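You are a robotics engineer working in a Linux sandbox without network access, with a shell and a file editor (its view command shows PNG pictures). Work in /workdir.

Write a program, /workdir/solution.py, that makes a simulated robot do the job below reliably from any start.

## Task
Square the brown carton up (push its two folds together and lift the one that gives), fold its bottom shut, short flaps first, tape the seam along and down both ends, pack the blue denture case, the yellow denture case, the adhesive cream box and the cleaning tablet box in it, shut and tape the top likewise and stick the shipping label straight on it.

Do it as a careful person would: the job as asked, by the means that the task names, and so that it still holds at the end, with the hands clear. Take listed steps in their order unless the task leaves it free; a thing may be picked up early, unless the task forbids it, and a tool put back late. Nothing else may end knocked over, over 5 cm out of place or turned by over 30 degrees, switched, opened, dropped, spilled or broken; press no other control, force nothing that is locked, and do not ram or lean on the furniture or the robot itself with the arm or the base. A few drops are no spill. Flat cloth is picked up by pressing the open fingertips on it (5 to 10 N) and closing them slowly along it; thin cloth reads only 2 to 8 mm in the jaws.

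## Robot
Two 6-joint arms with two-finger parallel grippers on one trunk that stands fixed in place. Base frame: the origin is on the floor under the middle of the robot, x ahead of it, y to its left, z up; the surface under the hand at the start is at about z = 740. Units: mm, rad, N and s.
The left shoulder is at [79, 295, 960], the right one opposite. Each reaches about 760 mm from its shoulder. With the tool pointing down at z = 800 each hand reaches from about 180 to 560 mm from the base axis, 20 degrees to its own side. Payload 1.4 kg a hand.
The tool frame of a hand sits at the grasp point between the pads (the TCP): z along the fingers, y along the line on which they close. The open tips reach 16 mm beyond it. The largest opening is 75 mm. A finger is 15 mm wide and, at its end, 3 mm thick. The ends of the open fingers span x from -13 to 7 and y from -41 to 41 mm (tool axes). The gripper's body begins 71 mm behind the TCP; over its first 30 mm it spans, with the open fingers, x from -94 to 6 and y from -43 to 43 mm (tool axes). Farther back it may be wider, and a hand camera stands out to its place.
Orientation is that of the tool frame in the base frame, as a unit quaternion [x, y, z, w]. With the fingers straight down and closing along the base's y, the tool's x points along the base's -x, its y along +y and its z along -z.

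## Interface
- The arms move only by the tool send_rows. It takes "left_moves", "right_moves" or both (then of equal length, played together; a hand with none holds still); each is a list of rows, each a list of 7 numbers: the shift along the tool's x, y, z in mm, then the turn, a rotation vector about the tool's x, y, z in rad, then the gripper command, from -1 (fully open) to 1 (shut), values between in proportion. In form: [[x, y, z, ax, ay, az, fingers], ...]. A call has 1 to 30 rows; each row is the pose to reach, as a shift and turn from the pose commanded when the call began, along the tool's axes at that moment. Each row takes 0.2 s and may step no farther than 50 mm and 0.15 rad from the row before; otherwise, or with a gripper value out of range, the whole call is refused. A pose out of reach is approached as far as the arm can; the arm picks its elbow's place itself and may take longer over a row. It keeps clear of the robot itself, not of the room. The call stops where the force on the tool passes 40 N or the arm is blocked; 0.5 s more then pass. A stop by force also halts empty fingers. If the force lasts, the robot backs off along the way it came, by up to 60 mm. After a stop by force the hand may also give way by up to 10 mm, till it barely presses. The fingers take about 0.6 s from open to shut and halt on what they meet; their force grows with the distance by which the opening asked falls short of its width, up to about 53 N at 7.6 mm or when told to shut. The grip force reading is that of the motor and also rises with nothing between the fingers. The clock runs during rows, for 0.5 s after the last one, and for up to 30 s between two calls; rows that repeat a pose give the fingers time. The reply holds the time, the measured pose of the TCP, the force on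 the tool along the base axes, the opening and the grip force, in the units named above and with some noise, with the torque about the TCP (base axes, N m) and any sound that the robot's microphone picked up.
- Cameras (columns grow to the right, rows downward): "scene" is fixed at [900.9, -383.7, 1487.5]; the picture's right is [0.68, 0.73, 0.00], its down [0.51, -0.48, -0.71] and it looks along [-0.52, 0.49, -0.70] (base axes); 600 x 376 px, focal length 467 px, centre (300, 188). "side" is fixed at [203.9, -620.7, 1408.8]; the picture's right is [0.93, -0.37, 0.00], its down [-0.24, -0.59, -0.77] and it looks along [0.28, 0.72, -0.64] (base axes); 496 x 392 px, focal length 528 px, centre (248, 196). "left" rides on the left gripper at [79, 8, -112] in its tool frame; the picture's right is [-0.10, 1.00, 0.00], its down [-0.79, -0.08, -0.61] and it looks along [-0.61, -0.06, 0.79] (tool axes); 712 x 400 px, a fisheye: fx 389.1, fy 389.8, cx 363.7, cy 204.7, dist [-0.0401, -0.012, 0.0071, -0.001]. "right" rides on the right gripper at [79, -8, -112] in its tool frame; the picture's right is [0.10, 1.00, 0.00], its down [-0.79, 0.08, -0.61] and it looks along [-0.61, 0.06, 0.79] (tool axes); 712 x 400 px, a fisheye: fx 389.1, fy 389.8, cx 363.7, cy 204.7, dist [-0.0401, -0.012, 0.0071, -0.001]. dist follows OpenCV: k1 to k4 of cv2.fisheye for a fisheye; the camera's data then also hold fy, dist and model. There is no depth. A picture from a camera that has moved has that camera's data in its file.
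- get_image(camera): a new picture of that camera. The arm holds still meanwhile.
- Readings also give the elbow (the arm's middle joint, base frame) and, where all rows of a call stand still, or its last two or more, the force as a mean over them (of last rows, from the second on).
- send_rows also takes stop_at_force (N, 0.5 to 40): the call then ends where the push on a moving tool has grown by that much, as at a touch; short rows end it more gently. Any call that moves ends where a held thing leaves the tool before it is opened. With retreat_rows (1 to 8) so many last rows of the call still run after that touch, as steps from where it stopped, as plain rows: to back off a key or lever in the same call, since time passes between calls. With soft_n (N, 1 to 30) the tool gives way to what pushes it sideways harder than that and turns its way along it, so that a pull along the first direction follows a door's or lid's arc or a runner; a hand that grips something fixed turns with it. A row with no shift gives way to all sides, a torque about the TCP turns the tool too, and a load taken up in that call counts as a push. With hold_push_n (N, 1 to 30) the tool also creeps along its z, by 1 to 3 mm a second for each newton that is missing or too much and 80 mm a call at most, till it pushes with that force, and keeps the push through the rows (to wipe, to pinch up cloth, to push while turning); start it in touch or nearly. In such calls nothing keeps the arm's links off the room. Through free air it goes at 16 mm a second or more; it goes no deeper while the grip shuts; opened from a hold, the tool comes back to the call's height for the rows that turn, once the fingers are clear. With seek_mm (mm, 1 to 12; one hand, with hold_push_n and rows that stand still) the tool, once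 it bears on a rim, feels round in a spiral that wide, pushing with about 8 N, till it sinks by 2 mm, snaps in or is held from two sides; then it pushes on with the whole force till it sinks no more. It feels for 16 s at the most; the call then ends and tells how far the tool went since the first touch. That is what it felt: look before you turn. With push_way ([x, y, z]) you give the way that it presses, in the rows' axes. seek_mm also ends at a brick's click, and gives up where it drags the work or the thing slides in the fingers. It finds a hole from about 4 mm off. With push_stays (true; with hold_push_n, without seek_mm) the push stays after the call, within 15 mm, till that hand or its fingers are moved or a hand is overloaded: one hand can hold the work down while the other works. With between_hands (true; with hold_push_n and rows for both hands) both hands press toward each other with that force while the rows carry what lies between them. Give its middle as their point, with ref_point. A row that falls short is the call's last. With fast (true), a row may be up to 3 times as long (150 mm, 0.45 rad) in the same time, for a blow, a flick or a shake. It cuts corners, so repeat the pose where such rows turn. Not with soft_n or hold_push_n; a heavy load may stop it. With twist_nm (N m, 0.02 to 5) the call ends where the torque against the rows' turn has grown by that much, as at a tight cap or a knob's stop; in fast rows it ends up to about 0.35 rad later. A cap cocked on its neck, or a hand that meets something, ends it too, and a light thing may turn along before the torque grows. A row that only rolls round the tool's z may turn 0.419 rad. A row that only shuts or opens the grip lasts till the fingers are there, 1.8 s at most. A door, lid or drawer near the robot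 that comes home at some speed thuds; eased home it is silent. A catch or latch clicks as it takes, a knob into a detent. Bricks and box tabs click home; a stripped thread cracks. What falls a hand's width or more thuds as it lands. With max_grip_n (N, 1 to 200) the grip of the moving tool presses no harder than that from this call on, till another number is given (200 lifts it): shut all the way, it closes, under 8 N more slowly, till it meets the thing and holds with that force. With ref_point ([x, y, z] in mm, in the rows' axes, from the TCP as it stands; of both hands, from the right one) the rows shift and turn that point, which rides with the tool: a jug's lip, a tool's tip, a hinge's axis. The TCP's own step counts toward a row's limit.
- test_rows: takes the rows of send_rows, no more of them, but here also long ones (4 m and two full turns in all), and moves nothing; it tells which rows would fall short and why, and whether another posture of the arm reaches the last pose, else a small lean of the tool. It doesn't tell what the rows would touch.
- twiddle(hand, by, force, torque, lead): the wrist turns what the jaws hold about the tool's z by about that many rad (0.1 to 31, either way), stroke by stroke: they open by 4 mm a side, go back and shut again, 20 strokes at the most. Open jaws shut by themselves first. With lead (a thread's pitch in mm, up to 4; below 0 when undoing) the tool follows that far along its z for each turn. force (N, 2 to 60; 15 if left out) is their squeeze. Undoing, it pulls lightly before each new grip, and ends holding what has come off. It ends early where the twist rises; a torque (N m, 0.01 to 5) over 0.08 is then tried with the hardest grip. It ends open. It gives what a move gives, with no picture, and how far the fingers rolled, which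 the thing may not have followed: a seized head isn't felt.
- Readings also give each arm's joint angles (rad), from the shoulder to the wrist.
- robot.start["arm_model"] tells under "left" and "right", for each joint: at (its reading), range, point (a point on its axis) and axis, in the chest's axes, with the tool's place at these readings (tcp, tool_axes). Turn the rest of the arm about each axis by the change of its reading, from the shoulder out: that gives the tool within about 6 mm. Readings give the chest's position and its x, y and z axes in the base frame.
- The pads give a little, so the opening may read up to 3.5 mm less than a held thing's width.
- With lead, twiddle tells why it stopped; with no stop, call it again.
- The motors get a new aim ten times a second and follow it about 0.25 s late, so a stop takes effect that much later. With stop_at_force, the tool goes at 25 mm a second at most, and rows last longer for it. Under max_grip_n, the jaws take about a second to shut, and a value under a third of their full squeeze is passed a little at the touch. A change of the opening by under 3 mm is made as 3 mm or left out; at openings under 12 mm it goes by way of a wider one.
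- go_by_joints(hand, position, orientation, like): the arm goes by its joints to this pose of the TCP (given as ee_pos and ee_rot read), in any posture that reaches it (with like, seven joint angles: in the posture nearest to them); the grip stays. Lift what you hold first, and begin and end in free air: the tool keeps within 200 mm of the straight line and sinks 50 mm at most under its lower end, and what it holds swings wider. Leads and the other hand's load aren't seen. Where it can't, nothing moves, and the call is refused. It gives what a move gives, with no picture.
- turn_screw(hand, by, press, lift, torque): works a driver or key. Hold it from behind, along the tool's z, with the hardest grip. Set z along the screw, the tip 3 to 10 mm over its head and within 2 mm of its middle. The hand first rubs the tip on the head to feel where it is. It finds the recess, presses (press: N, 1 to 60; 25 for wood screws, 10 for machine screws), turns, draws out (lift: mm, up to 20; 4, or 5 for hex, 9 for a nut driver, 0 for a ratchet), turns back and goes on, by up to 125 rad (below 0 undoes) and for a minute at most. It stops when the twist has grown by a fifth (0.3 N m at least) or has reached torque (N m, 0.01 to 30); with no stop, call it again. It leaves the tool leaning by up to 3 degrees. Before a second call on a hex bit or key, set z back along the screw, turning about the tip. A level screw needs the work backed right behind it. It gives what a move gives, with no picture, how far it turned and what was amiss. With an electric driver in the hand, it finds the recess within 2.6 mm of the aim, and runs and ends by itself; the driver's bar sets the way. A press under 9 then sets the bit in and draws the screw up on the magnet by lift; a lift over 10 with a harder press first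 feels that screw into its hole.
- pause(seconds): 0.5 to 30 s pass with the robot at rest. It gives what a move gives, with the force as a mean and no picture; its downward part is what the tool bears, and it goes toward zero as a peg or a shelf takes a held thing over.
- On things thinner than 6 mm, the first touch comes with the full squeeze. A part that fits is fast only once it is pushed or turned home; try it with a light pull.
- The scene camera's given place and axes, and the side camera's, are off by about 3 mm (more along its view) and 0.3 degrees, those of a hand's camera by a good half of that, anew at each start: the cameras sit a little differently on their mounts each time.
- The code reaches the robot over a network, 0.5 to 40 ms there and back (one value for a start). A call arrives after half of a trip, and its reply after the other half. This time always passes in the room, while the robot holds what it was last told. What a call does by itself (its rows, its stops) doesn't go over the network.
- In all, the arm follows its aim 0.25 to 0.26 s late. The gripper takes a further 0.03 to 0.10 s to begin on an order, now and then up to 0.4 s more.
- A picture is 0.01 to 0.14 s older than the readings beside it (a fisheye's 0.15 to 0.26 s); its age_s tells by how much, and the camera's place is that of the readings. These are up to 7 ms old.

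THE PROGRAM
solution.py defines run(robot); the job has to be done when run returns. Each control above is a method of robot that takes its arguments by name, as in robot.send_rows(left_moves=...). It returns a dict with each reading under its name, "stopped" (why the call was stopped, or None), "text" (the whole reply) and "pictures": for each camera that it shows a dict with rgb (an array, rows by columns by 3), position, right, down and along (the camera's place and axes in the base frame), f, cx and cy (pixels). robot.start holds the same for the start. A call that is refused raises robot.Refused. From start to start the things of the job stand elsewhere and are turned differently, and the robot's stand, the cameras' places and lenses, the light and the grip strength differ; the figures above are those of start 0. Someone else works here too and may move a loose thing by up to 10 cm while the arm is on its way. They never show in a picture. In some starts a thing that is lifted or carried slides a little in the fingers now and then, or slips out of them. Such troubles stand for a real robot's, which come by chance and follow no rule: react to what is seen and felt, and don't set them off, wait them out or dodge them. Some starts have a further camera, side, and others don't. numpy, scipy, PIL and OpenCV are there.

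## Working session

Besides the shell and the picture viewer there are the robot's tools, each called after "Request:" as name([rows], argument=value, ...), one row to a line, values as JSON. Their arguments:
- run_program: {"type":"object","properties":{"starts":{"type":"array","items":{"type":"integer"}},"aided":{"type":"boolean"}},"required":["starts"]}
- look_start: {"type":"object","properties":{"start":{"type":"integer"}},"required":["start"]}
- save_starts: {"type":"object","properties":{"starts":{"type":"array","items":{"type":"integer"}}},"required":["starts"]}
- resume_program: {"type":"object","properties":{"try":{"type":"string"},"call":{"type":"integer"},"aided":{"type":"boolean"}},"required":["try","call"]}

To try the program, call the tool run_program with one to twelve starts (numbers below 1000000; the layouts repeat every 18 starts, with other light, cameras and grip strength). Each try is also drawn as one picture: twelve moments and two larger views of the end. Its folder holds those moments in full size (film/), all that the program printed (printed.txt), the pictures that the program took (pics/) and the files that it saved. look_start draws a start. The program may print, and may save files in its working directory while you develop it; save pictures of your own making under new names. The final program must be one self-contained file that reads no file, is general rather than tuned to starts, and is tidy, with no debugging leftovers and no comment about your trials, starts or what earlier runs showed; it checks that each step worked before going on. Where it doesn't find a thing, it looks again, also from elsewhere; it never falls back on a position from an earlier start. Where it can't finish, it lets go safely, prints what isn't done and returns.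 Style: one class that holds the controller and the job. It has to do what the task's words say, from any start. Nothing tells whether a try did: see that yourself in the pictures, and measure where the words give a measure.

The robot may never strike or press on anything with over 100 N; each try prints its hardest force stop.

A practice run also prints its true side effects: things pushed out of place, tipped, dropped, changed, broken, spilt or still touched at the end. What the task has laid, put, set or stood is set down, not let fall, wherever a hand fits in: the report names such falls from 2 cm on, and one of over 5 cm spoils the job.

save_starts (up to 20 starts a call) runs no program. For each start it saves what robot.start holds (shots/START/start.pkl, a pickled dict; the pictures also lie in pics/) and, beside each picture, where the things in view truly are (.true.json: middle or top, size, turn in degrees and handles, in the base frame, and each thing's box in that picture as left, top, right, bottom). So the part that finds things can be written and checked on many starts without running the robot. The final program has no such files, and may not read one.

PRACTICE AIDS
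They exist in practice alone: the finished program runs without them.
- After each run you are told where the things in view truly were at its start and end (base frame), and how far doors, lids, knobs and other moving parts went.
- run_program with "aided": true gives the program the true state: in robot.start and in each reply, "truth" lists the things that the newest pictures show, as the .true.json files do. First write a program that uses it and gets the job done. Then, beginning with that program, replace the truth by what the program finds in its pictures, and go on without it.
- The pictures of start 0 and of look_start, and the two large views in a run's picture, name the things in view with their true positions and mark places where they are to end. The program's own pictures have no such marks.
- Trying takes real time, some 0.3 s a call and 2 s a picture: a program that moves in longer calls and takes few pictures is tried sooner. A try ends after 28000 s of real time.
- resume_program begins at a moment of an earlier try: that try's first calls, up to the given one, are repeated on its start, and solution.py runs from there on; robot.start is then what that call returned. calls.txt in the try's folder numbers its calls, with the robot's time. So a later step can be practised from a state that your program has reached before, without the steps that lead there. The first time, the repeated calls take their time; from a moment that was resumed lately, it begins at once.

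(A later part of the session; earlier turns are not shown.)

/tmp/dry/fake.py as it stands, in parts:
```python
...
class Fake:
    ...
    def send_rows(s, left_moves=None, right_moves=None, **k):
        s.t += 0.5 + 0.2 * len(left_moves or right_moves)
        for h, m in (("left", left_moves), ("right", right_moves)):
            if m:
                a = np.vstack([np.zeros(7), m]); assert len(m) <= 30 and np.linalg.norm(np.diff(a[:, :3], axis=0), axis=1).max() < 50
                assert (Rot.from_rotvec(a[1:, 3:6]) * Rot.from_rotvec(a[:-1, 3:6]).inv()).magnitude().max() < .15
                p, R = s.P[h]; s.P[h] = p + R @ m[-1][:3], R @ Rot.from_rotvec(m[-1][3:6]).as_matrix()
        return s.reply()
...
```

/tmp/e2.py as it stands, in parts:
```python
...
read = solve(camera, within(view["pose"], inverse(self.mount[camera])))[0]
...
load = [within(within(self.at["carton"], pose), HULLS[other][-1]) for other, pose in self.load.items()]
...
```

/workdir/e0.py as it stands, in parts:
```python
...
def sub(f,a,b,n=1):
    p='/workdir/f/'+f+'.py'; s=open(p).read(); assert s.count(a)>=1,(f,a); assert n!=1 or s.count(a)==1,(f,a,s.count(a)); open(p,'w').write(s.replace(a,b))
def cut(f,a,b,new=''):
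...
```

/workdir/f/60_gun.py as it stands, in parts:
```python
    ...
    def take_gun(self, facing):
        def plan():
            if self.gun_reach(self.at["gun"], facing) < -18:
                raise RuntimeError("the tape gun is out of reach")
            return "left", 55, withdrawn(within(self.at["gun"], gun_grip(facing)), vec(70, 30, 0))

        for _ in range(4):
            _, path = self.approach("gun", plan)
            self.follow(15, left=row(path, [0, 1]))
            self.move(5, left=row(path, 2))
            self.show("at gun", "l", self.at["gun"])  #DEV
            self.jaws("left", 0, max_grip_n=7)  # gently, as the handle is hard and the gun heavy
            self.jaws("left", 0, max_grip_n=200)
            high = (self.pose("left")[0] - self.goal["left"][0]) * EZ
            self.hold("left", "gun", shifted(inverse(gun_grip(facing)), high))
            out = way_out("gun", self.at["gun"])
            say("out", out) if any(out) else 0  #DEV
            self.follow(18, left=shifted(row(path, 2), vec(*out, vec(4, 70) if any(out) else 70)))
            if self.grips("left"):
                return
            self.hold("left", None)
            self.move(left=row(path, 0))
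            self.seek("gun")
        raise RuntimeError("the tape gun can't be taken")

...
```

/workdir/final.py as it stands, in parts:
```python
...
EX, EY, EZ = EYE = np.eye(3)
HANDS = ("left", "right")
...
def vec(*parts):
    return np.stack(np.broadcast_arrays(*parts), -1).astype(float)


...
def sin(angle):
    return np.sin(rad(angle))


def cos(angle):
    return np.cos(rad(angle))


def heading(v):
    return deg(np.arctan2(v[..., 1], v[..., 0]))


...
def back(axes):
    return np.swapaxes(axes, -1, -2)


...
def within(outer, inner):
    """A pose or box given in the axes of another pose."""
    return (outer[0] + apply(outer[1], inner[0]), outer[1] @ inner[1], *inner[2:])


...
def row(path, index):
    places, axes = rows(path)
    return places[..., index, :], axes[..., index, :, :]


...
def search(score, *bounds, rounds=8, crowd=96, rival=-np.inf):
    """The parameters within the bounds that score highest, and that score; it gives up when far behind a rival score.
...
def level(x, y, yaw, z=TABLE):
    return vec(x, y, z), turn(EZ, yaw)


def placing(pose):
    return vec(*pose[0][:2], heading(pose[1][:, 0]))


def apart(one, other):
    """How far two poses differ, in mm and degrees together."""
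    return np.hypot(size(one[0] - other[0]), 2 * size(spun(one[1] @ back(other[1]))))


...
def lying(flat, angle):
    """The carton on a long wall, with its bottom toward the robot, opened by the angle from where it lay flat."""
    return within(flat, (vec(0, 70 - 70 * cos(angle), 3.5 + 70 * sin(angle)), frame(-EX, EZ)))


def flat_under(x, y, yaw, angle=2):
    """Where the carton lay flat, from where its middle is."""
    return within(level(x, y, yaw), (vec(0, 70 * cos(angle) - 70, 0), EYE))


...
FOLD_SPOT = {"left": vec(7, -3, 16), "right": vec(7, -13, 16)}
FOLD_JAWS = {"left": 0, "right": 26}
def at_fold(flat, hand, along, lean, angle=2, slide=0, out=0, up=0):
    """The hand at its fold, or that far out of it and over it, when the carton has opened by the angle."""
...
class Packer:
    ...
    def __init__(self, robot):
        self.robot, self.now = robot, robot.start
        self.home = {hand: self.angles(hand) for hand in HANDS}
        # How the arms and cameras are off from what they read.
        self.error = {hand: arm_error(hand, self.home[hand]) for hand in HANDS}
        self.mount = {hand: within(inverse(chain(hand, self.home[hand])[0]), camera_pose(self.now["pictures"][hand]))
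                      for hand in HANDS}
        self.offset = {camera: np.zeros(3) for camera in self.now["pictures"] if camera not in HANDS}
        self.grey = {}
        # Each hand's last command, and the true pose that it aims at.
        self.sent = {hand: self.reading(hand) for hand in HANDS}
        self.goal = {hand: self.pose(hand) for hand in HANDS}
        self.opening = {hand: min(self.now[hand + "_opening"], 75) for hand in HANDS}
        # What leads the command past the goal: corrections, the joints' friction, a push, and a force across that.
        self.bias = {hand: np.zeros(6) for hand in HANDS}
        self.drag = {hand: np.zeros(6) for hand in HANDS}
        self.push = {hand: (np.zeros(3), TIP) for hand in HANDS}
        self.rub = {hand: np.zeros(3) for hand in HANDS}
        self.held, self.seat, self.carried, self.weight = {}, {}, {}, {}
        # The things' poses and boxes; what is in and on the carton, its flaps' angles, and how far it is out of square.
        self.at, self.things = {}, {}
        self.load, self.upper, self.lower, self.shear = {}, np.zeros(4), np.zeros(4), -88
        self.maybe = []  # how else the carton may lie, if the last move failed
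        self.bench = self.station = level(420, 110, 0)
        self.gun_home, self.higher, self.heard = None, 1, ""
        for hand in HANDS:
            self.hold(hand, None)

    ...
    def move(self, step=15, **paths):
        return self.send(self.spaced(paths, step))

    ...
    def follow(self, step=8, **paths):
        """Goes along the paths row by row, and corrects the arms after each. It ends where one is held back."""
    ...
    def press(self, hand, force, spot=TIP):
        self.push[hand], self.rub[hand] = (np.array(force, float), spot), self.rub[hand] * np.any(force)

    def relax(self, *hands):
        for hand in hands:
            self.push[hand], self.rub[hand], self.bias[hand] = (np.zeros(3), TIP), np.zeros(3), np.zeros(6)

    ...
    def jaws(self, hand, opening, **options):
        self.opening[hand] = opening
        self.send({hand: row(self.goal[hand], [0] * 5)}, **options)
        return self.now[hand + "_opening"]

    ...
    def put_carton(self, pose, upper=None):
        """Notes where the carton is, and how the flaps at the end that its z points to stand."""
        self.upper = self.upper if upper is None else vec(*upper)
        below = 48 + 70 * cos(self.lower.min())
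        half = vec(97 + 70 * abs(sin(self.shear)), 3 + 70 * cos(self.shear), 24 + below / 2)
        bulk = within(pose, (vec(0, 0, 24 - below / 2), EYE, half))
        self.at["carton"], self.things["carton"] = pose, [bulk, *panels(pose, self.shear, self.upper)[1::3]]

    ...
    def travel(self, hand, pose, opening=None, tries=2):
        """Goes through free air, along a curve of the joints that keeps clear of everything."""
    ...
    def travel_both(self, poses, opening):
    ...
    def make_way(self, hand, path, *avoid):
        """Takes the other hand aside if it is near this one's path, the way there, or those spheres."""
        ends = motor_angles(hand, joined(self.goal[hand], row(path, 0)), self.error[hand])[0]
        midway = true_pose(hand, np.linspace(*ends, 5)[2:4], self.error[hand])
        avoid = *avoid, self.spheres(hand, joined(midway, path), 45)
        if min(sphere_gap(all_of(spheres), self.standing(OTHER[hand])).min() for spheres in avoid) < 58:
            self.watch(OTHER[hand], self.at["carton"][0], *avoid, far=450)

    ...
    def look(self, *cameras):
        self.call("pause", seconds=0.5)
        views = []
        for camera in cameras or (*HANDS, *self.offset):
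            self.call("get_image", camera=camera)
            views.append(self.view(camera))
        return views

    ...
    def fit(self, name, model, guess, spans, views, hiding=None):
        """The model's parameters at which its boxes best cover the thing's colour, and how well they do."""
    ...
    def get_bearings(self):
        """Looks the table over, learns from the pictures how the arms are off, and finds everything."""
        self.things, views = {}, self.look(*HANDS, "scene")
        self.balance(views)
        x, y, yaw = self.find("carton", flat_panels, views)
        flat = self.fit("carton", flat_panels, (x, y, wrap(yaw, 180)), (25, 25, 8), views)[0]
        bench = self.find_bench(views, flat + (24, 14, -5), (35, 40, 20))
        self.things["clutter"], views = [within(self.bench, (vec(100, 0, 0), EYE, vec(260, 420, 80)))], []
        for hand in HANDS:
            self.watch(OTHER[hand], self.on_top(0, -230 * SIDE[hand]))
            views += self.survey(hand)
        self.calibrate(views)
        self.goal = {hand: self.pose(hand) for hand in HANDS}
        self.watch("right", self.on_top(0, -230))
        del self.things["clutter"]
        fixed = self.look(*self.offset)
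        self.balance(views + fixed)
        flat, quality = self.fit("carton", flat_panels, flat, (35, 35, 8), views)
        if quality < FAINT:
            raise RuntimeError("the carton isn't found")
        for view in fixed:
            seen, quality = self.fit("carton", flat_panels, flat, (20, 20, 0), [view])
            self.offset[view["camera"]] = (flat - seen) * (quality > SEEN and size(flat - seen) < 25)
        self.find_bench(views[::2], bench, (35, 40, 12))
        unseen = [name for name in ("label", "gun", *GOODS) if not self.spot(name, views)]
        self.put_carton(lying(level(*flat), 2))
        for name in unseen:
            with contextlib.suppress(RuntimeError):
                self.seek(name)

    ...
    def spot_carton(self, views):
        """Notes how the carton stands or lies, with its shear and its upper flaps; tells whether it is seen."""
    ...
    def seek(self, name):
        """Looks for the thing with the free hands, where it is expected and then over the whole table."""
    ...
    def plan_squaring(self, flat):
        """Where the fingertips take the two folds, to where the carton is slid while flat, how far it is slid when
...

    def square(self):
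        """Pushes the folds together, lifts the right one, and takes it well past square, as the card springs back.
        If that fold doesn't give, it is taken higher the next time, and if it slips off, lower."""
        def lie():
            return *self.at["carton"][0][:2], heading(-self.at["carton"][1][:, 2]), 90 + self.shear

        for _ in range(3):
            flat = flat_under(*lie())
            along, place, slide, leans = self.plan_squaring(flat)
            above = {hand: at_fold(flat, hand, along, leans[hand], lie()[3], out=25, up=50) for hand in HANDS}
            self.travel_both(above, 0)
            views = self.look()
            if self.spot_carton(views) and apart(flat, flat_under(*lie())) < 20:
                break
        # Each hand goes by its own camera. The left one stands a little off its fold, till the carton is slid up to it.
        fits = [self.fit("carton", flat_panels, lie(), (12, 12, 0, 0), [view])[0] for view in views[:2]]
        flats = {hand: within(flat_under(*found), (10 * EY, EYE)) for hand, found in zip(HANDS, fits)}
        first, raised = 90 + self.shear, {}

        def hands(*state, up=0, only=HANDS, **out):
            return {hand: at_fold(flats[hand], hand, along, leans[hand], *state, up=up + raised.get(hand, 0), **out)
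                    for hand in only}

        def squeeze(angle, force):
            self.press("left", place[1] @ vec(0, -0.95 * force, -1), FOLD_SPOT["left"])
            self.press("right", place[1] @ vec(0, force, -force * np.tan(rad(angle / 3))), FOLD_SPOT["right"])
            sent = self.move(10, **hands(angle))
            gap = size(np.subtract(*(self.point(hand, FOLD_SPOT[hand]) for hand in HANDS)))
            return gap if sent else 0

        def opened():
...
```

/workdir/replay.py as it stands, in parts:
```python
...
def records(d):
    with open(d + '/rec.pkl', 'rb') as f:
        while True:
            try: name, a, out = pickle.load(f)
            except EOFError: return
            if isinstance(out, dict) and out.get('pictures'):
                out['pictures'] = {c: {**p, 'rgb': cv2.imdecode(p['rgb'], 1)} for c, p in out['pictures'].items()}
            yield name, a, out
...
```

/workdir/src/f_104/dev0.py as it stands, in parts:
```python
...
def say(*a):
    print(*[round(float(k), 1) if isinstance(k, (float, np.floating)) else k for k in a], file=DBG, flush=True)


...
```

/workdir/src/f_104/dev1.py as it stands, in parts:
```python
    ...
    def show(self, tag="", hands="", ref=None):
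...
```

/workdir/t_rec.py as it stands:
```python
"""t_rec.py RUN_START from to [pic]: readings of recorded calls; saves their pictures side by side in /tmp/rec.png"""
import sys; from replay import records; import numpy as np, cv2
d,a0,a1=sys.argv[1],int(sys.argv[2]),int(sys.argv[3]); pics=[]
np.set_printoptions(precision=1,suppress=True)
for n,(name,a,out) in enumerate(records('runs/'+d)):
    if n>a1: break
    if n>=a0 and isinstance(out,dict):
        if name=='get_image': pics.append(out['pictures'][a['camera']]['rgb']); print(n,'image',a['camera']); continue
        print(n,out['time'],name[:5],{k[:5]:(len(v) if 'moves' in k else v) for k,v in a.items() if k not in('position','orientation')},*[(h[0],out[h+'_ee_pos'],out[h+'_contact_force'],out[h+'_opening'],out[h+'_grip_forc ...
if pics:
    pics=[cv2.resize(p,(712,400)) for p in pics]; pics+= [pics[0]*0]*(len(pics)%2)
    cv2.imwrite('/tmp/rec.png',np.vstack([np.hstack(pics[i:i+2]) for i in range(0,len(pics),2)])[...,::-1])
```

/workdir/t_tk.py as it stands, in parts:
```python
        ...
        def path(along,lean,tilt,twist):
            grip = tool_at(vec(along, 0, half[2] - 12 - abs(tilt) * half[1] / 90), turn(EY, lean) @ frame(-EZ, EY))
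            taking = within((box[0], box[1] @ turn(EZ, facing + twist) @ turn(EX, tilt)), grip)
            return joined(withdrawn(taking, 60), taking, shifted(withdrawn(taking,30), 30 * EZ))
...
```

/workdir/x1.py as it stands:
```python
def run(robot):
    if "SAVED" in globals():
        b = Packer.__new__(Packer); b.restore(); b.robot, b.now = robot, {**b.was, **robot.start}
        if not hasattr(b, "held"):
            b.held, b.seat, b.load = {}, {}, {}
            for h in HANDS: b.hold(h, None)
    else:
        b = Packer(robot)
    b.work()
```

```bash
cd /workdir; grep -n "DEV" f/40_square.py | cut -c1-250; cat > t_own.py <<'P'
import glob,re,numpy as np,json
st={}
for f in glob.glob('shots/*/pics/*scene.true.json')+glob.glob('shots/*/*scene.true.json'):
    s=int(f.split('/')[1]); j=json.load(open(f))
    for t in (j if isinstance(j,list) else j.get('things',[])):
        if t.get('name')=='brown carton inside': st[s%18]=t
R=[]
N=r'\s*(-?[\d.]+)\s*'
for f in sorted(glob.glob('runs/09[1-9]_start*/dbg.txt')):
    s=int(f.split('start')[1].split('/')[0]); L=open(f).read().split('\n')
    i=next((k for k,l in enumerate(L) if l.startswith('own')),None)
    if i is None or not L[i+1].startswith('raised') or 'lw=2 [' not in L[i+2]: continue
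    o=list(map(float,re.findall(r'-?\d+\.\d*',L[i]))); r=list(map(float,re.findall(r'-?\d+\.\d*',L[i+1])))
    sq=list(map(float,re.findall(r'-?\d+\.\d*',next(l for l in L if l.startswith('squaring')))))
    m=re.search(r'gap ([\d.]+) lw=2 \[([\d.]+), ([\d.-]+).*?\|l \['+N*3+r'\] e \['+N*3+r'.*\|r \['+N*3,L[i+2]); g=list(map(float,m.groups()))
    t=st[s%18]; a=np.radians(t['yaw']+180); slid=(np.array(g[1:3])-t['top'][:2])@(np.cos(a),np.sin(a))
    n=sum(l.startswith('own') for l in L)
    if n>1: print(f,n,o,r,g[0])
    if g[0]<300: continue
    R.append((s%18,o[1],o[3],slid,g[4]+10-slid-165,g[10]+10-slid+165,r[4],r[7],sq[2],t['yaw']+90))
R=np.array(R); np.set_printoptions(precision=2,suppress=True,linewidth=150)
R=R[abs(R[:,8])<1]
print(len(R),'L own_l own_r slid errL errR zl zr'); print(R.mean(0),R.std(0),R.min(0),R.max(0),sep='\n'); print(np.corrcoef(R[:,1:].T))
print((R[:,3]-R[:,1]).std(), np.polyfit(R[:,1],R[:,3],1))
P
python3 t_own.py
```

```text
28:        say("squaring", vec(along, ahead, yaw, slide, *leans), search.best)  #DEV
49:        say("own", *((flats[hand][0] - flat[0])[:2] for hand in HANDS))  #DEV
60:            self.show("%d %d N gap %.1f" % (angle, force, gap), "lr", place)  #DEV
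78:        say("raised", *raised.values(), *(self.pose(hand)[0] - touching[hand][0] for hand in touching))  #DEV
106:        self.show("slid", "lr", place)  #DEV
108:        self.show("upright", "lr", place)  #DEV
115:        self.show("over", "r", place)  #DEV
152:            say("hoist", hand, side, way, best) if best > -20 else 0  #DEV
161:        self.show("in", hand[0])  #DEV
166:            self.show("hoist", hand[0])  #DEV
169:        self.show("hoist", hand[0])  #DEV
runs/091_start108/dbg.txt 2 [7.9, 2.9, 7.2, 9.7] [2.7, 2.0, -2.8, 0.3, 2.7, 1.6, 1.4, 2.0] 324.7
runs/096_start146/dbg.txt 4 [4.8, 3.0, 5.4, 12.2] [1.3, 1.7, -1.8, 0.6, 1.3, 1.0, -1.1, 1.7] 324.4
runs/096_start157/dbg.txt 2 [1.0, 4.7, 3.5, 11.7] [0.7, 0.4, -0.7, 0.2, 0.7, 0.1, 1.1, 0.4] 324.8
runs/096_start174/dbg.txt 2 [0.4, 8.3, 0.2, 13.6] [3.6, 1.2, 2.5, 3.3, 3.6, -1.7, 0.4, 1.2] 325.1
runs/097_start165/dbg.txt 2 [1.5, 5.2, 0.1, 14.0] [0.1, 3.0, -0.9, -0.1, 0.1, 2.4, -0.0, 3.0] 259.3
36 L own_l own_r slid errL errR zl zr
[ 8.33  5.76 11.65  7.21 -2.83  2.48  0.77  1.03  0.02  5.25]
[5.71 2.26 1.47 2.22 1.26 1.1  0.84 1.04 0.23 8.09]
[  0.     2.5    9.4    2.98  -5.02  -0.19  -0.6   -1.    -0.9  -14.  ]
[17.   11.4  15.6  12.64 -0.19  4.48  2.7   2.8   0.6  16.  ]
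[[ 1.    0.04  0.73  0.38  0.52 -0.56 -0.78 -0.02  0.75]
 [ 0.04  1.   -0.15  0.27  0.46  0.08 -0.23 -0.02  0.26]
 [ 0.73 -0.15  1.   -0.12  0.04 -0.41 -0.66  0.05  0.47]
 [ 0.38  0.27 -0.12  1.    0.51 -0.17 -0.1  -0.04  0.32]
 [ 0.52  0.46  0.04  0.51  1.   -0.36 -0.36  0.01  0.48]
 [-0.56  0.08 -0.41 -0.17 -0.36  1.    0.44  0.02 -0.55]
 [-0.78 -0.23 -0.66 -0.1  -0.36  0.44  1.   -0.01 -0.72]
 [-0.02 -0.02  0.05 -0.04  0.01  0.02 -0.01  1.    0.28]
 [ 0.75  0.26  0.47  0.32  0.48 -0.55 -0.72  0.28  1.  ]]
1.6471866520918623 [0.72 3.08]
```

```bash
cd /workdir; for f in runs/09[6-9]_start*/dbg.txt; do grep -m1 -B1 "^own" $f | head -1 | sed 's/.*carton q/q/; s/shear.*//' ; done | paste - - | head -24; grep -h "flat q" runs/09[6-9]_start*/dbg.txt | head -5; sed -n 32,100p f/40_square.py | cut -c1-140
```

```text
q92 [463.  87. 746.] -91 err [ 2.  2. -0.] [-0. -0.  0.] 	q95 [447. 107. 746.] -74 err [ 2. -4. -0.] [-0. -0. -0.] 
q94 [352.  45. 746.] -102 err [-1.  3. -0.] [-0.  0.  0.] 	q95 [364. 149. 746.] -76 err [ 2. -2. -0.] [-0.  0.  0.] 
q96 [480.  60. 746.] -96 err [-4.  1. -0.] [-0. -0. -1.] 	q94 [454.  29. 746.] -77 err [ 3. -3. -0.] [-0. -0. -0.] 
q95 [404. 160. 746.] -87 err [ 1. -0. -0.] [-0. -0. -0.] 	q96 [483.  83. 746.] -89 err [ 2. -5. -0.] [-0. -0. -0.] 
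q94 [324. 321. 746.] -59 err [ 2.  2. -0.] [ 0. -0.  1.] 	q94 [414. 106. 746.] -82 err [ 2. -1. -0.] [-0.  0. -0.] 
q94 [310.  70. 746.] -83 err [ 3. -9. -0.] [-0.  0.  0.] 	q90 [324. 321. 746.] -59 err [ 3.  3. -0.] [-0. -0. -0.] 
q96 [395. 111. 746.] -86 err [-1. -4. -0.] [-0. -0. -0.] 	q95 [364. 193. 746.] -93 err [ 3.  1. -0.] [-0.  0. -0.] 
q93 [412.  31. 746.] -88 err [ 1. -0. -0.] [-0. -0. -0.] 	q95 [455. 143. 746.] -84 err [ 2.  2. -0.] [-0.  0. -1.] 
q95 [409.  95. 746.] -85 err [ 1.  1. -0.] [-0. -0.  1.] 	q94 [417.  71. 746.] -97 err [-0. -0. -0.] [0. 0. 0.] 
q96 [416. -19. 746.] -104 err [ 1. -2. -0.] [-0.  0. -0.] 	q95 [351.  45. 746.] -102 err [-2.  3. -0.] [0. 0. 0.] 
q95 [364. 149. 746.] -76 err [ 3. -3. -0.] [-0.  0. -0.] 	q92 [414. 106. 746.] -82 err [ 6. -1. -0.] [-0.  0.  0.] 
q84 [324. 321. 746.] -59 err [ 1.  1. -0.] [-0. -0.  0.] 	q92 [324. 321. 746.] -59 err [ 1. -0. -0.] [ 0. -0.  0.] 
q93 [463.  86. 746.] -91 err [ 1. -4. -0.] [-0. -0.  0.] 	q95 [447. 107. 746.] -74 err [-0. -4. -0.] [-0. -0. -0.] 
q96 [479.  61. 746.] -96 err [ 1.  1. -0.] [-0.  0. -0.] 	q95 [454.  29. 746.] -77 err [ 2. -4. -0.] [-0. -0. -0.] 
q95 [403. 160. 746.] -87 err [ 2. -2. -0.] [-0. -0.  0.] 	q94 [310.  70. 746.] -83 err [ 0. -0. -0.] [-0.  0.  0.] 
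q93 [351.  45. 746.] -102 err [-0.  3. -0.] [-0.  0.  1.] 	q96 [364. 149. 746.] -76 err [ 2. -1. -0.] [-0.  0. -0.] 
q95 [414. 106. 746.] -82 err [ 3. -1. -0.] [-0. -0.  0.] 	q95 [364. 149. 746.] -76 err [ 2. -1. -0.] [-0. -0.  0.] 
q94 [324. 321. 746.] -59 err [ 2.  2. -0.] [ 0. -0.  1.] 	q93 [324. 321. 746.] -59 err [ 0.  5. -0.] [-0.  0.  0.] 
q88 [463.  87. 746.] -91 err [ 3. -5. -0.] [-0. -0. -0.] 	q95 [447. 107. 746.] -74 err [ 2. -3. -0.] [-0.  0. -0.] 
q95 [352.  45. 746.] -102 err [-1.  1. -0.] [-0.  0.  0.] 	q94 [364. 149. 746.] -76 err [ 4.  0. -0.] [-0.  0.  0.] 
q95 [480.  60. 746.] -96 err [ 0.  1. -0.] [-0. -0.  0.] 	q95 [395. 111. 746.] -86 err [-1. -3. -0.] [-0. -0.  1.] 
q94 [364. 193. 746.] -93 err [ 2. -1. -0.] [-0.  0.  0.] 	q93 [454.  29. 746.] -77 err [ 4.  3. -0.] [-0. -0.  0.] 
q94 [404. 160. 746.] -87 err [ 2. -0. -0.] [-0. -0.  0.] 	q90 [324. 321. 746.] -59 err [ 1.  1. -0.] [ 0. -0.  1.] 
q94 [414. 106. 746.] -82 err [ 4. -1. -0.] [-0. -0. -0.] 	q94 [310.  70. 746.] -83 err [ 3. -1. -0.] [-0.  0.  0.] 
flat q95
flat q98
flat q98
flat q99
flat q98
        """Pushes the folds together, lifts the right one, and takes it well past square, as the card springs back.
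        If that fold doesn't give, it is taken higher the next time, and if it slips off, lower."""
        def lie():
            return *self.at["carton"][0][:2], heading(-self.at["carton"][1][:, 2]), 90 + self.shear

        for _ in range(3):
            flat = flat_under(*lie())
            along, place, slide, leans = self.plan_squaring(flat)
            above = {hand: at_fold(flat, hand, along, leans[hand], lie()[3], out=25, up=50) for hand in HANDS}
            self.travel_both(above, 0)
            views = self.look()
            if self.spot_carton(views) and apart(flat, flat_under(*lie())) < 20:
                break
        # Each hand goes by its own camera. The left one stands a little off its fold, till the carton is slid up to it.
        fits = [self.fit("carton", flat_panels, lie(), (12, 12, 0, 0), [view])[0] for view in views[:2]]
        flats = {hand: within(flat_under(*found), (10 * EY, EYE)) for hand, found in zip(HANDS, fits)}
        first, raised = 90 + self.shear, {}
        say("own", *((flats[hand][0] - flat[0])[:2] for hand in HANDS))  #DEV

        def hands(*state, up=0, only=HANDS, **out):
            return {hand: at_fold(flats[hand], hand, along, leans[hand], *state, up=up + raised.get(hand, 0), **out)
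                    for hand in only}

        def squeeze(angle, force):
            self.press("left", place[1] @ vec(0, -0.95 * force, -1), FOLD_SPOT["left"])
            self.press("right", place[1] @ vec(0, force, -force * np.tan(rad(angle / 3))), FOLD_SPOT["right"])
            sent = self.move(10, **hands(angle))
            gap = size(np.subtract(*(self.point(hand, FOLD_SPOT[hand]) for hand in HANDS)))
            self.show("%d %d N gap %.1f" % (angle, force, gap), "lr", place)  #DEV
            return gap if sent else 0

        def opened():
            _, across, up = np.subtract(*(self.point(hand, FOLD_SPOT[hand]) for hand in HANDS)) @ place[1]
            return heading(vec(across - 190, -up))

        def on_table(hand, axes):
            point = within(flats[hand], (vec(along, 180 * SIDE[hand] - 10, 0), EYE))[0]
            return tool_at(point, axes, vec(7, 3 * SIDE[hand], 16))

        touching = {hand: on_table(hand, pose[1]) for hand, pose in hands(only=HANDS[:1 + (first == 2)]).items()}
        self.follow(25, **{hand: shifted(pose, times(vec(25, 18), EZ)) for hand, pose in touching.items()})
        self.move(4, **touching)
        for hand in touching:
            self.press(hand, -4 * EZ)
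        self.move(**touching)
        raised.update({hand: np.clip(self.pose(hand)[0][2] - pose[0][2], 0, 2) for hand, pose in touching.items()})
        say("raised", *raised.values(), *(self.pose(hand)[0] - touching[hand][0] for hand in touching))  #DEV
        raised["right"] = raised["right"] + self.higher if first == 2 else -5
        self.relax("right")
        self.move(right=joined(shifted(self.goal["right"], 20 * EZ), hands(first, out=35, up=12)["right"]))
        self.opening["right"] = FOLD_JAWS["right"]
        self.follow(6, **hands(first, out=vec(22, 13, -3), only=["right"]))
        squeeze(first, min(8, 1 / sin(first)))
        flats.update(left=place, right=place)
        if first < 20:
            width = squeeze(first, 10)
            for angle, force in (14, 10), (18, 15), (21, 17), (24, 20), (27, 23), (28, 26), (28, 29):
                gap = squeeze(angle, force)
                if gap < max(width - 0.3 - force / 4.3, 310):
                    break
                self.correct("right")
            self.higher += 1.5 if force > 20 else -1.5 * (gap < 300)
        self.rub["right"] = np.zeros(3)
        for angle, force in (25, 15), (32, 11.5), (40, 8.5), (50, 6), (60, 3.5):
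            if angle > min(opened() + 3, max(first, 59)) and not 255 < squeeze(angle, force) < 335 - angle / 2.5:
                self.relax(*HANDS)
                self.move(**hands(angle, out=vec(10, 30), up=vec(10, 50)))
                self.maybe = [(lying(place, rest), rest - 90) for rest in (20, 60)]
                return
```

```bash
cd /workdir; python3 t_rec.py 104_start298 335 344 | cut -c1-200; python3 t_rec.py 104_start302 809 817 | cut -c1-200; python3 - <<'P'
import sys; sys.path.insert(0,'/workdir')
from replay import records; import glob
for d in sorted(glob.glob('/workdir/runs/104_*')):
    o=[];prev=None
    for n,(name,a,out) in enumerate(records(d)):
        if a.get('max_grip_n')==7: o.append('%.0f/%.0f/%.1f'%(prev['left_contact_force'][2],out['left_contact_force'][2],out['left_opening'])); m=n
        elif o and n==m+1: o[-1]+='/%.0f%s'%(out['left_contact_force'][2],'!'*bool(out['stopped']))
        if name=='send_rows': prev=out
    print(d[-3:],*o)
P
```

```text
335 518.8 send_ {'left_': 1} ('l', [301.4, 354.6, 820.9], [0.6, -0.9, 2.2], 55.1, 0.0) 
336 519.5 send_ {'left_': 1} ('l', [300.1, 355.5, 804.1], [2.8, 0.9, 0.6], 55.1, 0.1) 
337 520.2 send_ {'left_': 1} ('l', [300.3, 355.0, 790.5], [0.0, 0.1, 1.9], 55.1, 0.0) 
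338 522.1 send_ {'left_': 7} ('l', [299.7, 352.5, 761.2], [-2.5, 0.3, 6.3], 54.9, 0.1) 
339 528.4 send_ {'left_': 5, 'max_g': 7} ('l', [302.6, 353.5, 760.9], [-0.2, -0.6, 6.5], 32.4, 4.3) 
340 529.2 send_ {'left_': 5, 'max_g': 200} ('l', [302.0, 353.2, 761.9], [0.1, 0.0, 0.3], 22.0, 54.8) stopped in row 2 (left hand): 
341 529.9 go_by {'hand': 'left'} 
342 530.7 go_by {'hand': 'right'} 
343 531.4 send_ {'left_': 1} ('l', [301.2, 352.0, 779.3], [0.2, -0.6, -7.7], 22.0, 55.6) 
344 532.1 send_ {'left_': 1} ('l', [304.2, 355.0, 797.7], [1.9, 0.1, -7.8], 22.0, 55.0) 
809 1156.2 send_ {'left_': 1} ('l', [303.0, 359.7, 804.2], [1.4, -0.2, 1.7], 55.4, 0.0) 
810 1156.9 send_ {'left_': 1} ('l', [303.4, 359.2, 792.2], [2.1, 0.3, 1.9], 55.4, 0.1) 
811 1158.8 send_ {'left_': 7} ('l', [305.0, 359.5, 762.3], [-0.6, -0.5, 5.1], 55.3, 0.0) 
812 1163.0 send_ {'left_': 5, 'max_g': 7} ('l', [305.6, 358.9, 762.1], [-0.6, 1.0, 4.8], 26.3, 5.4) 
813 1163.7 send_ {'left_': 5, 'max_g': 200} ('l', [306.1, 359.9, 763.1], [0.6, 0.4, -1.7], 21.8, 58.2) stopped in row 2 (left hand): 
814 1164.4 go_by {'hand': 'left'} 
815 1165.1 go_by {'hand': 'right'} 
816 1165.8 send_ {'left_': 1} ('l', [305.7, 359.3, 780.9], [-0.2, 0.1, -7.2], 21.8, 58.4) 
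817 1166.6 send_ {'left_': 1} ('l', [307.9, 360.4, 798.2], [-1.6, -0.2, -6.4], 21.8, 57.8) 
288 2/3/22.0/4 2/0/22.0/3 1/0/22.0/1 3/2/22.0/1
290 1/1/22.1/1 2/1/22.1/1 1/4/26.4/3 2/2/22.1/2
291 1/1/22.1/2 2/2/22.1/0 1/2/22.1/0 2/1/22.1/1
293 2/1/22.1/1 1/1/22.1/2 1/2/26.5/5 2/1/22.1/1
294 3/0/22.1/-0 1/0/22.0/1 -0/1/22.0/0 2/2/22.1/2
295 1/3/22.0/1 1/0/22.0/3 1/3/22.0/4 1/3/22.3/3
298 1/1/22.0/1 6/6/32.4/0! 5/1/22.0/4 2/2/22.0/2
299 2/2/22.1/2 2/2/22.1/2 3/4/22.2/5 2/3/22.1/2
300 7/5/22.0/5 2/1/22.0/1 1/1/22.0/1 5/3/22.0/4
302 2/2/22.3/0 3/3/26.2/4 5/5/26.3/-2! 1/1/22.0/1
303
304 2/2/22.0/3 2/1/22.0/2 1/2/22.0/3 3/3/22.1/4
```

```bash
cd /workdir; cat e0.py; cat > e1.py <<'P'
def rep(f,a,b):
    p='/workdir/f/'+f+'.py'; s=open(p).read(); assert s.count(a)==1,(f,a,s.count(a)); open(p,'w').write(s.replace(a,b))
P
python3 - <<'P'
exec(open('/workdir/e1.py').read())
rep('40_square','''    def square(self):
        """Pushes the folds together, lifts the right one, and takes it well past square, as the card springs back.
        If that fold doesn't give, it is taken higher the next time, and if it slips off, lower."""
        def lie():
            return *self.at["carton"][0][:2], heading(-self.at["carton"][1][:, 2]), 90 + self.shear

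        for _ in range(3):
            flat = flat_under(*lie())
            along, place, slide, leans = self.plan_squaring(flat)
            above = {hand: at_fold(flat, hand, along, leans[hand], lie()[3], out=25, up=50) for hand in HANDS}
            self.travel_both(above, 0)
            views = self.look()
            if self.spot_carton(views) and apart(flat, flat_under(*lie())) < 20:
                break
        # Each hand goes by its own camera. The left one stands a little off its fold, till the carton is slid up to it.
        fits = [self.fit("carton", flat_panels, lie(), (12, 12, 0, 0), [view])[0] for view in views[:2]]
        flats = {hand: within(flat_under(*found), (10 * EY, EYE)) for hand, found in zip(HANDS, fits)}
        first, raised = 90 + self.shear, {}
        say("own", *((flats[hand][0] - flat[0])[:2] for hand in HANDS))  #DEV

        def hands(*state, up=0, only=HANDS, **out):
            return {hand: at_fold(flats[hand], hand, along, leans[hand], *state, up=up + raised.get(hand, 0), **out)
''','''    def flat(self):
        place, axes = self.at["carton"]
        return flat_under(*place[:2], heading(-axes[:, 2]), 90 + self.shear)

    def draw_back(self):
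        """If the flat carton has been shoved to the left, the right fingertips press on it and draw it back."""
        flat = self.flat()
        shoved = (flat[0] - self.carton_home[0]) @ flat[1][:, 1]
        if self.shear < -75 and shoved > 28:
            path = at_fold(flat, "right", 0, (15, 25), 2, shoved * vec(0, 0, 1, 1), out=-40, up=vec(60, 3, 3, 60))
            self.make_way("right", path)
            self.travel("right", row(path, 0), FOLD_JAWS["right"])
            self.follow(15, right=row(path, 1))
            self.press("right", -9 * EZ, FOLD_SPOT["right"])
            self.follow(right=row(path, [1, 2, 2]))
            self.show("drawn", "r", flat)  #DEV
            self.relax("right")
            self.move(right=row(path, [2, 3]))
            self.seek("carton")
            say("drawn back", shoved, placing(self.flat()) - placing(self.carton_home))  #DEV

    def square(self):
        """Pushes the folds together, lifts the right one, and takes it well past square, as the card springs back.
        If that fold doesn't give, it is taken higher the next time, and if it slips off, lower."""
        for _ in range(3):
            self.draw_back()
            flat, first = self.flat(), 90 + self.shear
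            along, place, slide, leans = self.plan_squaring(flat)
            self.travel_both({hand: at_fold(flat, hand, along, leans[hand], first, out=25, up=50) for hand in HANDS}, 0)
            if self.spot_carton(self.look()) and apart(flat, self.flat()) < 12:
                break
        say("own", (self.flat()[0] - flat[0])[:2])  #DEV
        # The left hand stands a little off its fold, till the carton is slid up to it.
        flat, raised = within(flat, (10 * EY, EYE)), {}

        def hands(*state, up=0, only=HANDS, **out):
            return {hand: at_fold(flat, hand, along, leans[hand], *state, up=up + raised.get(hand, 0), **out)
''')
rep('40_square','within(flats[hand], (vec(along, 180','within(flat, (vec(along, 180')
rep('40_square','        flats.update(left=place, right=place)\n','        flat = place\n')
rep('60_gun','''            self.jaws("left", 0, max_grip_n=7)  # gently, as the handle is hard and the gun heavy
            self.jaws("left", 0, max_grip_n=200)
''','''            for squeeze in 7, 14, 28, 200:  # by degrees, so that the heavy gun comes straight without a jolt
                self.jaws("left", 0, max_grip_n=squeeze)
''')
rep('20_arm','self.bench = self.station = level(420, 110, 0)','self.bench = self.carton_home = self.station = level(420, 110, 0)')
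rep('35_find','        self.put_carton(lying(level(*flat), 2))\n','        self.carton_home = level(*flat)\n        self.put_carton(lying(self.carton_home, 2))\n')
P
grep -n "flats" f/*.py; ./final.sh; cat > solution.py <<'P'
def run(robot):
    for n in 14, 28, 200:
        r = robot.send_rows(left_moves=[[0, 0, 0, 0, 0, 0, 1]] * 5, max_grip_n=n)
        print(r["time"], r["stopped"], r["left_ee_pos"], r["left_contact_force"], r["left_opening"], r["left_grip_force"])
P
```

```text
import sys; sys.path.insert(0,'/workdir')
import re
def sub(f,a,b,n=1):
    p='/workdir/f/'+f+'.py'; s=open(p).read(); assert s.count(a)>=1,(f,a); assert n!=1 or s.count(a)==1,(f,a,s.count(a)); open(p,'w').write(s.replace(a,b))
def cut(f,a,b,new=''):
    p='/workdir/f/'+f+'.py'; s=open(p).read(); i=s.index(a); j=s.index(b,i) if b else len(s); open(p,'w').write(s[:i]+new+s[j:]); return s[i:j]
def reps(f, text):
    """Blocks '@@ [n] prefix' followed by new text: the n lines from the one that starts with prefix are replaced, at its indent."""
    p='/workdir/f/'+f+'.py'; L=open(p).read().split('\n')
    for block in ('\n'+text.strip('\n')).split('\n@@ ')[1:]:
        head,*new=block.split('\n'); m=re.match(r'(\d+) (.*)',head); n,head=(int(m[1]),m[2]) if m else (1,head)
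        k=[i for i,l in enumerate(L) if l.strip().startswith(head)]; assert len(k)==1,(f,head,k); k=k[0]
        pad=L[k][:len(L[k])-len(L[k].lstrip())]; L[k:k+n]=[pad+l if l else '' for l in new]
    open(p,'w').write('\n'.join(L))
  2213  13756 113991 final.py
unused __init__
never loaded __init__
rest 1954 {'_slant', '_arm'}
rest 1968 {'_arm'}
rest 1983 {'_tilt'}
longest [119, 119, 120, 120, 120, 120, 120, 120, 120, 120] 0 0
```

Request:
resume_program(try="104_start298", call=339)

```text
start 298: the program ran to its end; ended at 533 s after 3 calls; force stops 0; side effects: pk carton front bottom is still touched; pk gun is still touched; pk carton back bottom is still touched; picture: runs/105_start298/film.png
truly, at the start (base frame, mm): blue denture case middle [578.0, 234.0, 758.0], turned 177.0 degrees; brown carton inside top [367.0, 99.0, 813.0], turned -88.0 degrees; yellow denture case middle [598.0, 107.0, 758.0], turned -109.0 degrees; adhesive cream box middle [437.0, -239.0, 752.0], turned -120.0 degrees; cleaning tablet box middle [575.0, -43.0, 757.0], turned -79.0 degrees; shipping label middle [558.0, -181.0, 815.0], turned -111.0 degrees; brown carton back bottom flap middle [331.0, -43.0, 751.0], turned to 0.0 degrees (shut 90.0, open 0.0); brown carton back wall middle [414.0, -39.0, 751.0], turned to 178.0 degrees (shut 90.0, open 0.0); brown carton left bottom flap middle [328.0, 123.0, 748.0], turned to 0.0 degrees (shut 90.0, open 0.0); brown carton front bottom flap middle [325.0, 97.0, 742.0], turned to 0.0 degrees (shut 90.0, open 0.0); brown carton left wall middle [408.0, 125.0, 748.0], turned to 2.0 degrees (shut 90.0, open 0.0); brown carton back top flap middle [498.0, -36.0, 751.0], turned to 0.0 degrees (shut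 90.0, open 0.0); brown carton left top flap middle [488.0, 128.0, 748.0], turned to 0.0 degrees (shut 90.0, open 0.0); brown carton front top flap middle [493.0, 103.0, 742.0], turned to 0.0 degrees (shut 90.0, open 0.0); label feeder middle [582.0, -191.0, 777.0], turned -111.0 degrees; red tape gun middle [468.0, 367.0, 769.0], turned 14.0 degrees
truly, at the end (base frame, mm): brown carton middle [378.0, 123.0, 859.0], turned -168.0 degrees; blue denture case middle [578.0, 234.0, 758.0], turned 177.0 degrees; brown carton inside top [393.0, 53.0, 901.0], turned -168.0 degrees; yellow denture case middle [598.0, 107.0, 758.0], turned -109.0 degrees; adhesive cream box middle [437.0, -239.0, 752.0], turned -120.0 degrees; cleaning tablet box middle [575.0, -43.0, 757.0], turned -79.0 degrees; shipping label middle [558.0, -181.0, 815.0], turned -111.0 degrees; brown carton front bottom flap middle [386.0, 88.0, 907.0], turned to 90.3 degrees (shut 90.0, open 0.0); brown carton left bottom flap middle [453.0, 66.0, 903.0], turned to 90.0 degrees (shut 90.0, open 0.0); brown carton back bottom flap middle [401.0, 17.0, 909.0], turned to 86.2 degrees (shut 90.0, open 0.0); red tape gun middle [342.0, 323.0, 769.0], turned -50.0 degrees; brown carton right bottom flap middle [334.0, 40.0, 903.0], turned to 90.0 degrees (shut 90.0, open 0.0); brown carton left wall middle [488.0, 73.0, 859.0], turned to 89.8 degrees (shut 90.0, open 0.0); brown carton back wall middle [408.0, -17.0, 858.0], turned to 90.2 degrees (shut 90.0, open 0.0); brown carton right wall middle [299.0, 33.0, 859.0], turned to 89.8 degrees (shut 90.0, open 0.0); brown carton front top flap middle [378.0, 125.0, 775.0], turned to -1.2 degrees (shut 90.0, open 0.0)
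truly, parts that move: brown carton back bottom flap turns from 90 (shut) to 0 (open) degrees: 0 at the start, -40.3 to 86.2 on the way, 86.2 at the end; brown carton back wall turns from 90 (shut) to 0 (open) degrees: 178 at the start, 45 to 178 on the way, 90.2 at the end; brown carton left bottom flap turns from 90 (shut) to 0 (open) degrees: 0 at the start, -0.1 to 119.5 on the way, 90 at the end; brown carton front bottom flap turns from 90 (shut) to 0 (open) degrees: 0 at the start, -41.7 to 90.3 on the way, 90.3 at the end; brown carton left wall turns from 90 (shut) to 0 (open) degrees: 2 at the start, 2 to 135 on the way, 89.8 at the end; brown carton back top flap turns from 90 (shut) to 0 (open) degrees: 0 at the start, -1.1 to 10 on the way, 10 at the end; brown carton left top flap turns from 90 (shut) to 0 (open) degrees: 0 at the start, 0 to 5.3 on the way, 1.2 at the end; brown carton front top flap turns from 90 (shut) to 0 (open) degrees: 0 at the start, -2.1 to 4.5 on the way, -1.2 at the end
529.9 None [301.5, 352.8, 761.1] [-0.8, 1.2, 6.5] 26.1 10.2
531.4 None [302.3, 352.9, 761.2] [0.1, 0.2, 4.1] 22.0 27.2
532.9 None [302.3, 352.9, 761.2] [-0.4, 0.5, 4.6] 22.0 54.4
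```

```bash
cd /workdir; sed -i 's/for squeeze in 7, 14, 28, 200:/for squeeze in 7, 14, 25, 38, 200:/' f/60_gun.py; cat f/85_job.py | sed -n 14,70p | cut -c1-200; sed -i 's/^        if not hasattr(b, "held"):/        if not hasattr(b, "carton_home"): b.carton_home = level(310, 70, 7); b.spot("gun", b.seek("carton"))\n&/' x1.py; ./r.sh 1 4 104_start303 127
```

```text
                if clearance(self.standing(hand), self.room()) < 20:
                    self.move(**{hand: shifted(withdrawn(self.goal[hand], vec(30, 70)), times(vec(4, 25), EZ))})

    def achieve(self, step):
        """Does a step of the job, after a trouble anew from what is seen. Gives the first trouble if it fails."""
        troubles = []
        while len(troubles) < 4:
            try:
                if any(self.held.values()):
                    raise RuntimeError("a hand isn't free")
                if troubles and "carton" in self.at:
                    self.spot("gun", self.seek("carton"))
                return step()
            except Exception as trouble:
                if type(trouble) is not RuntimeError: import traceback; say("CRASH", traceback.format_exc())  #DEV
                self.stage("TROUBLE " + str(trouble)); self.peek()  #DEV
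                troubles.append(trouble)
                self.let_go()
        return troubles[0]

    def work(self):
        steps = {
            "finding the things": self.get_bearings,
            "squaring the carton": self.square_up,
            "laying the tape gun ready": self.ready_gun,
            "standing the carton on end": self.stand_up,
            "nothing": lambda: None,  #DEV
            "shutting and taping its bottom": self.close_end,
            "turning it over": self.turn_over,
            "packing it": self.pack,
            "shutting and taping its top": self.close_end,
            "sticking the label on": self.stick_label,
        }
        steps = dict(list(steps.items())[FIRST:LAST])  #DEV
        for k, step in enumerate(steps.values()):
            if trouble := self.achieve(step):
                print(f"Not done, as {trouble}:", ", ".join(list(steps)[k:]))
                self.stage("FAILED " + str(trouble))  #DEV
                break
        if LAST < 11: return self.stage("END")  #DEV
        if self.gun_home and (trouble := self.achieve(self.return_gun)):
            print(f"Not done, as {trouble}: putting the tape gun back")
        self.stage("END")  #DEV
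```

Request:
resume_program(try="104_start303", call=127, aided=true)

```text
start 303: the program ran to its end; ended at 358 s after 134 calls; force stops 0; side effects: none; picture: runs/106_start303/film.png
truly, at the start (base frame, mm): blue denture case middle [500.0, 223.0, 758.0], turned -108.0 degrees; brown carton inside top [260.0, 135.0, 813.0], turned -83.0 degrees; yellow denture case middle [506.0, 123.0, 758.0], turned 10.0 degrees; adhesive cream box middle [371.0, -131.0, 752.0], turned 11.0 degrees; cleaning tablet box middle [504.0, -69.0, 757.0], turned 49.0 degrees; shipping label middle [497.0, -210.0, 815.0], turned -112.0 degrees; brown carton left top flap middle [378.0, 174.0, 748.0], turned to 0.0 degrees (shut 90.0, open 0.0); brown carton left wall middle [299.0, 165.0, 748.0], turned to 2.0 degrees (shut 90.0, open 0.0); brown carton front top flap middle [385.0, 150.0, 742.0], turned to 0.0 degrees (shut 90.0, open 0.0); brown carton left bottom flap middle [219.0, 155.0, 748.0], turned to 0.0 degrees (shut 90.0, open 0.0); red tape gun middle [355.0, 354.0, 769.0], turned 4.0 degrees; brown carton front bottom flap middle [218.0, 130.0, 742.0], turned to 0.0 degrees (shut 90.0, open 0.0); brown carton back top flap middle [402.0, 11.0, 751.0], turned to 0.0 degrees (shut 90.0, open 0.0); brown carton back wall middle [318.0, 1.0, 751.0], turned to 178.0 degrees (shut 90.0, open 0.0); brown carton right top flap middle [401.0, -15.0, 744.0], turned to -0.0 degrees (shut 90.0, open 0.0); brown carton right wall middle [322.0, -24.0, 744.0], turned to 2.0 degrees (shut 90.0, open 0.0)
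truly, at the end (base frame, mm): brown carton middle [256.0, 61.0, 859.0], turned -84.0 degrees; blue denture case middle [500.0, 223.0, 758.0], turned -108.0 degrees; brown carton inside top [328.0, 68.0, 901.0], turned -84.0 degrees; yellow denture case middle [506.0, 123.0, 758.0], turned 10.0 degrees; adhesive cream box middle [371.0, -131.0, 752.0], turned 11.0 degrees; cleaning tablet box middle [504.0, -69.0, 757.0], turned 49.0 degrees; shipping label middle [497.0, -210.0, 815.0], turned -112.0 degrees; brown carton left bottom flap middle [319.0, 156.0, 939.0], turned to -0.0 degrees (shut 90.0, open 0.0); brown carton front bottom flap middle [257.0, 61.0, 943.0], turned to 1.0 degrees (shut 90.0, open 0.0); brown carton right bottom flap middle [337.0, -37.0, 939.0], turned to 0.0 degrees (shut 90.0, open 0.0); brown carton left wall middle [319.0, 156.0, 859.0], turned to 83.3 degrees (shut 90.0, open 0.0); brown carton back bottom flap middle [410.0, 60.0, 941.0], turned to -16.1 degrees (shut 90.0, open 0.0); brown carton right wall middle [338.0, -37.0, 859.0], turned to 83.3 degrees (shut 90.0, open 0.0); brown carton back wall middle [400.0, 59.0, 859.0], turned to 96.7 degrees (shut 90.0, open 0.0); brown carton left top flap middle [319.0, 156.0, 779.0], turned to 0.4 degrees (shut 90.0, open 0.0); brown carton front top flap middle [257.0, 61.0, 775.0], turned to 0.9 degrees (shut 90.0, open 0.0)
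truly, parts that move: brown carton left top flap turns from 90 (shut) to 0 (open) degrees: 0 at the start, 0 to 0.4 on the way, 0.4 at the end; brown carton left wall turns from 90 (shut) to 0 (open) degrees: 2 at the start, 2 to 135 on the way, 83.3 at the end; brown carton front top flap turns from 90 (shut) to 0 (open) degrees: 0 at the start, 0 to 1.4 on the way, 0.9 at the end; brown carton left bottom flap turns from 90 (shut) to 0 (open) degrees: 0 at the start, 0 to 0 on the way, -0 at the end; brown carton front bottom flap turns from 90 (shut) to 0 (open) degrees: 0 at the start, 0 to 1 on the way, 1 at the end; brown carton back top flap turns from 90 (shut) to 0 (open) degrees: 0 at the start, 0 to 2.1 on the way, 1.2 at the end; brown carton back wall turns from 90 (shut) to 0 (open) degrees: 178 at the start, 45 to 178 on the way, 96.7 at the end; brown carton right top flap turns from 90 (shut) to 0 (open) degrees: -0 at the start, -0 to -0 on the way, 0 at the end
```

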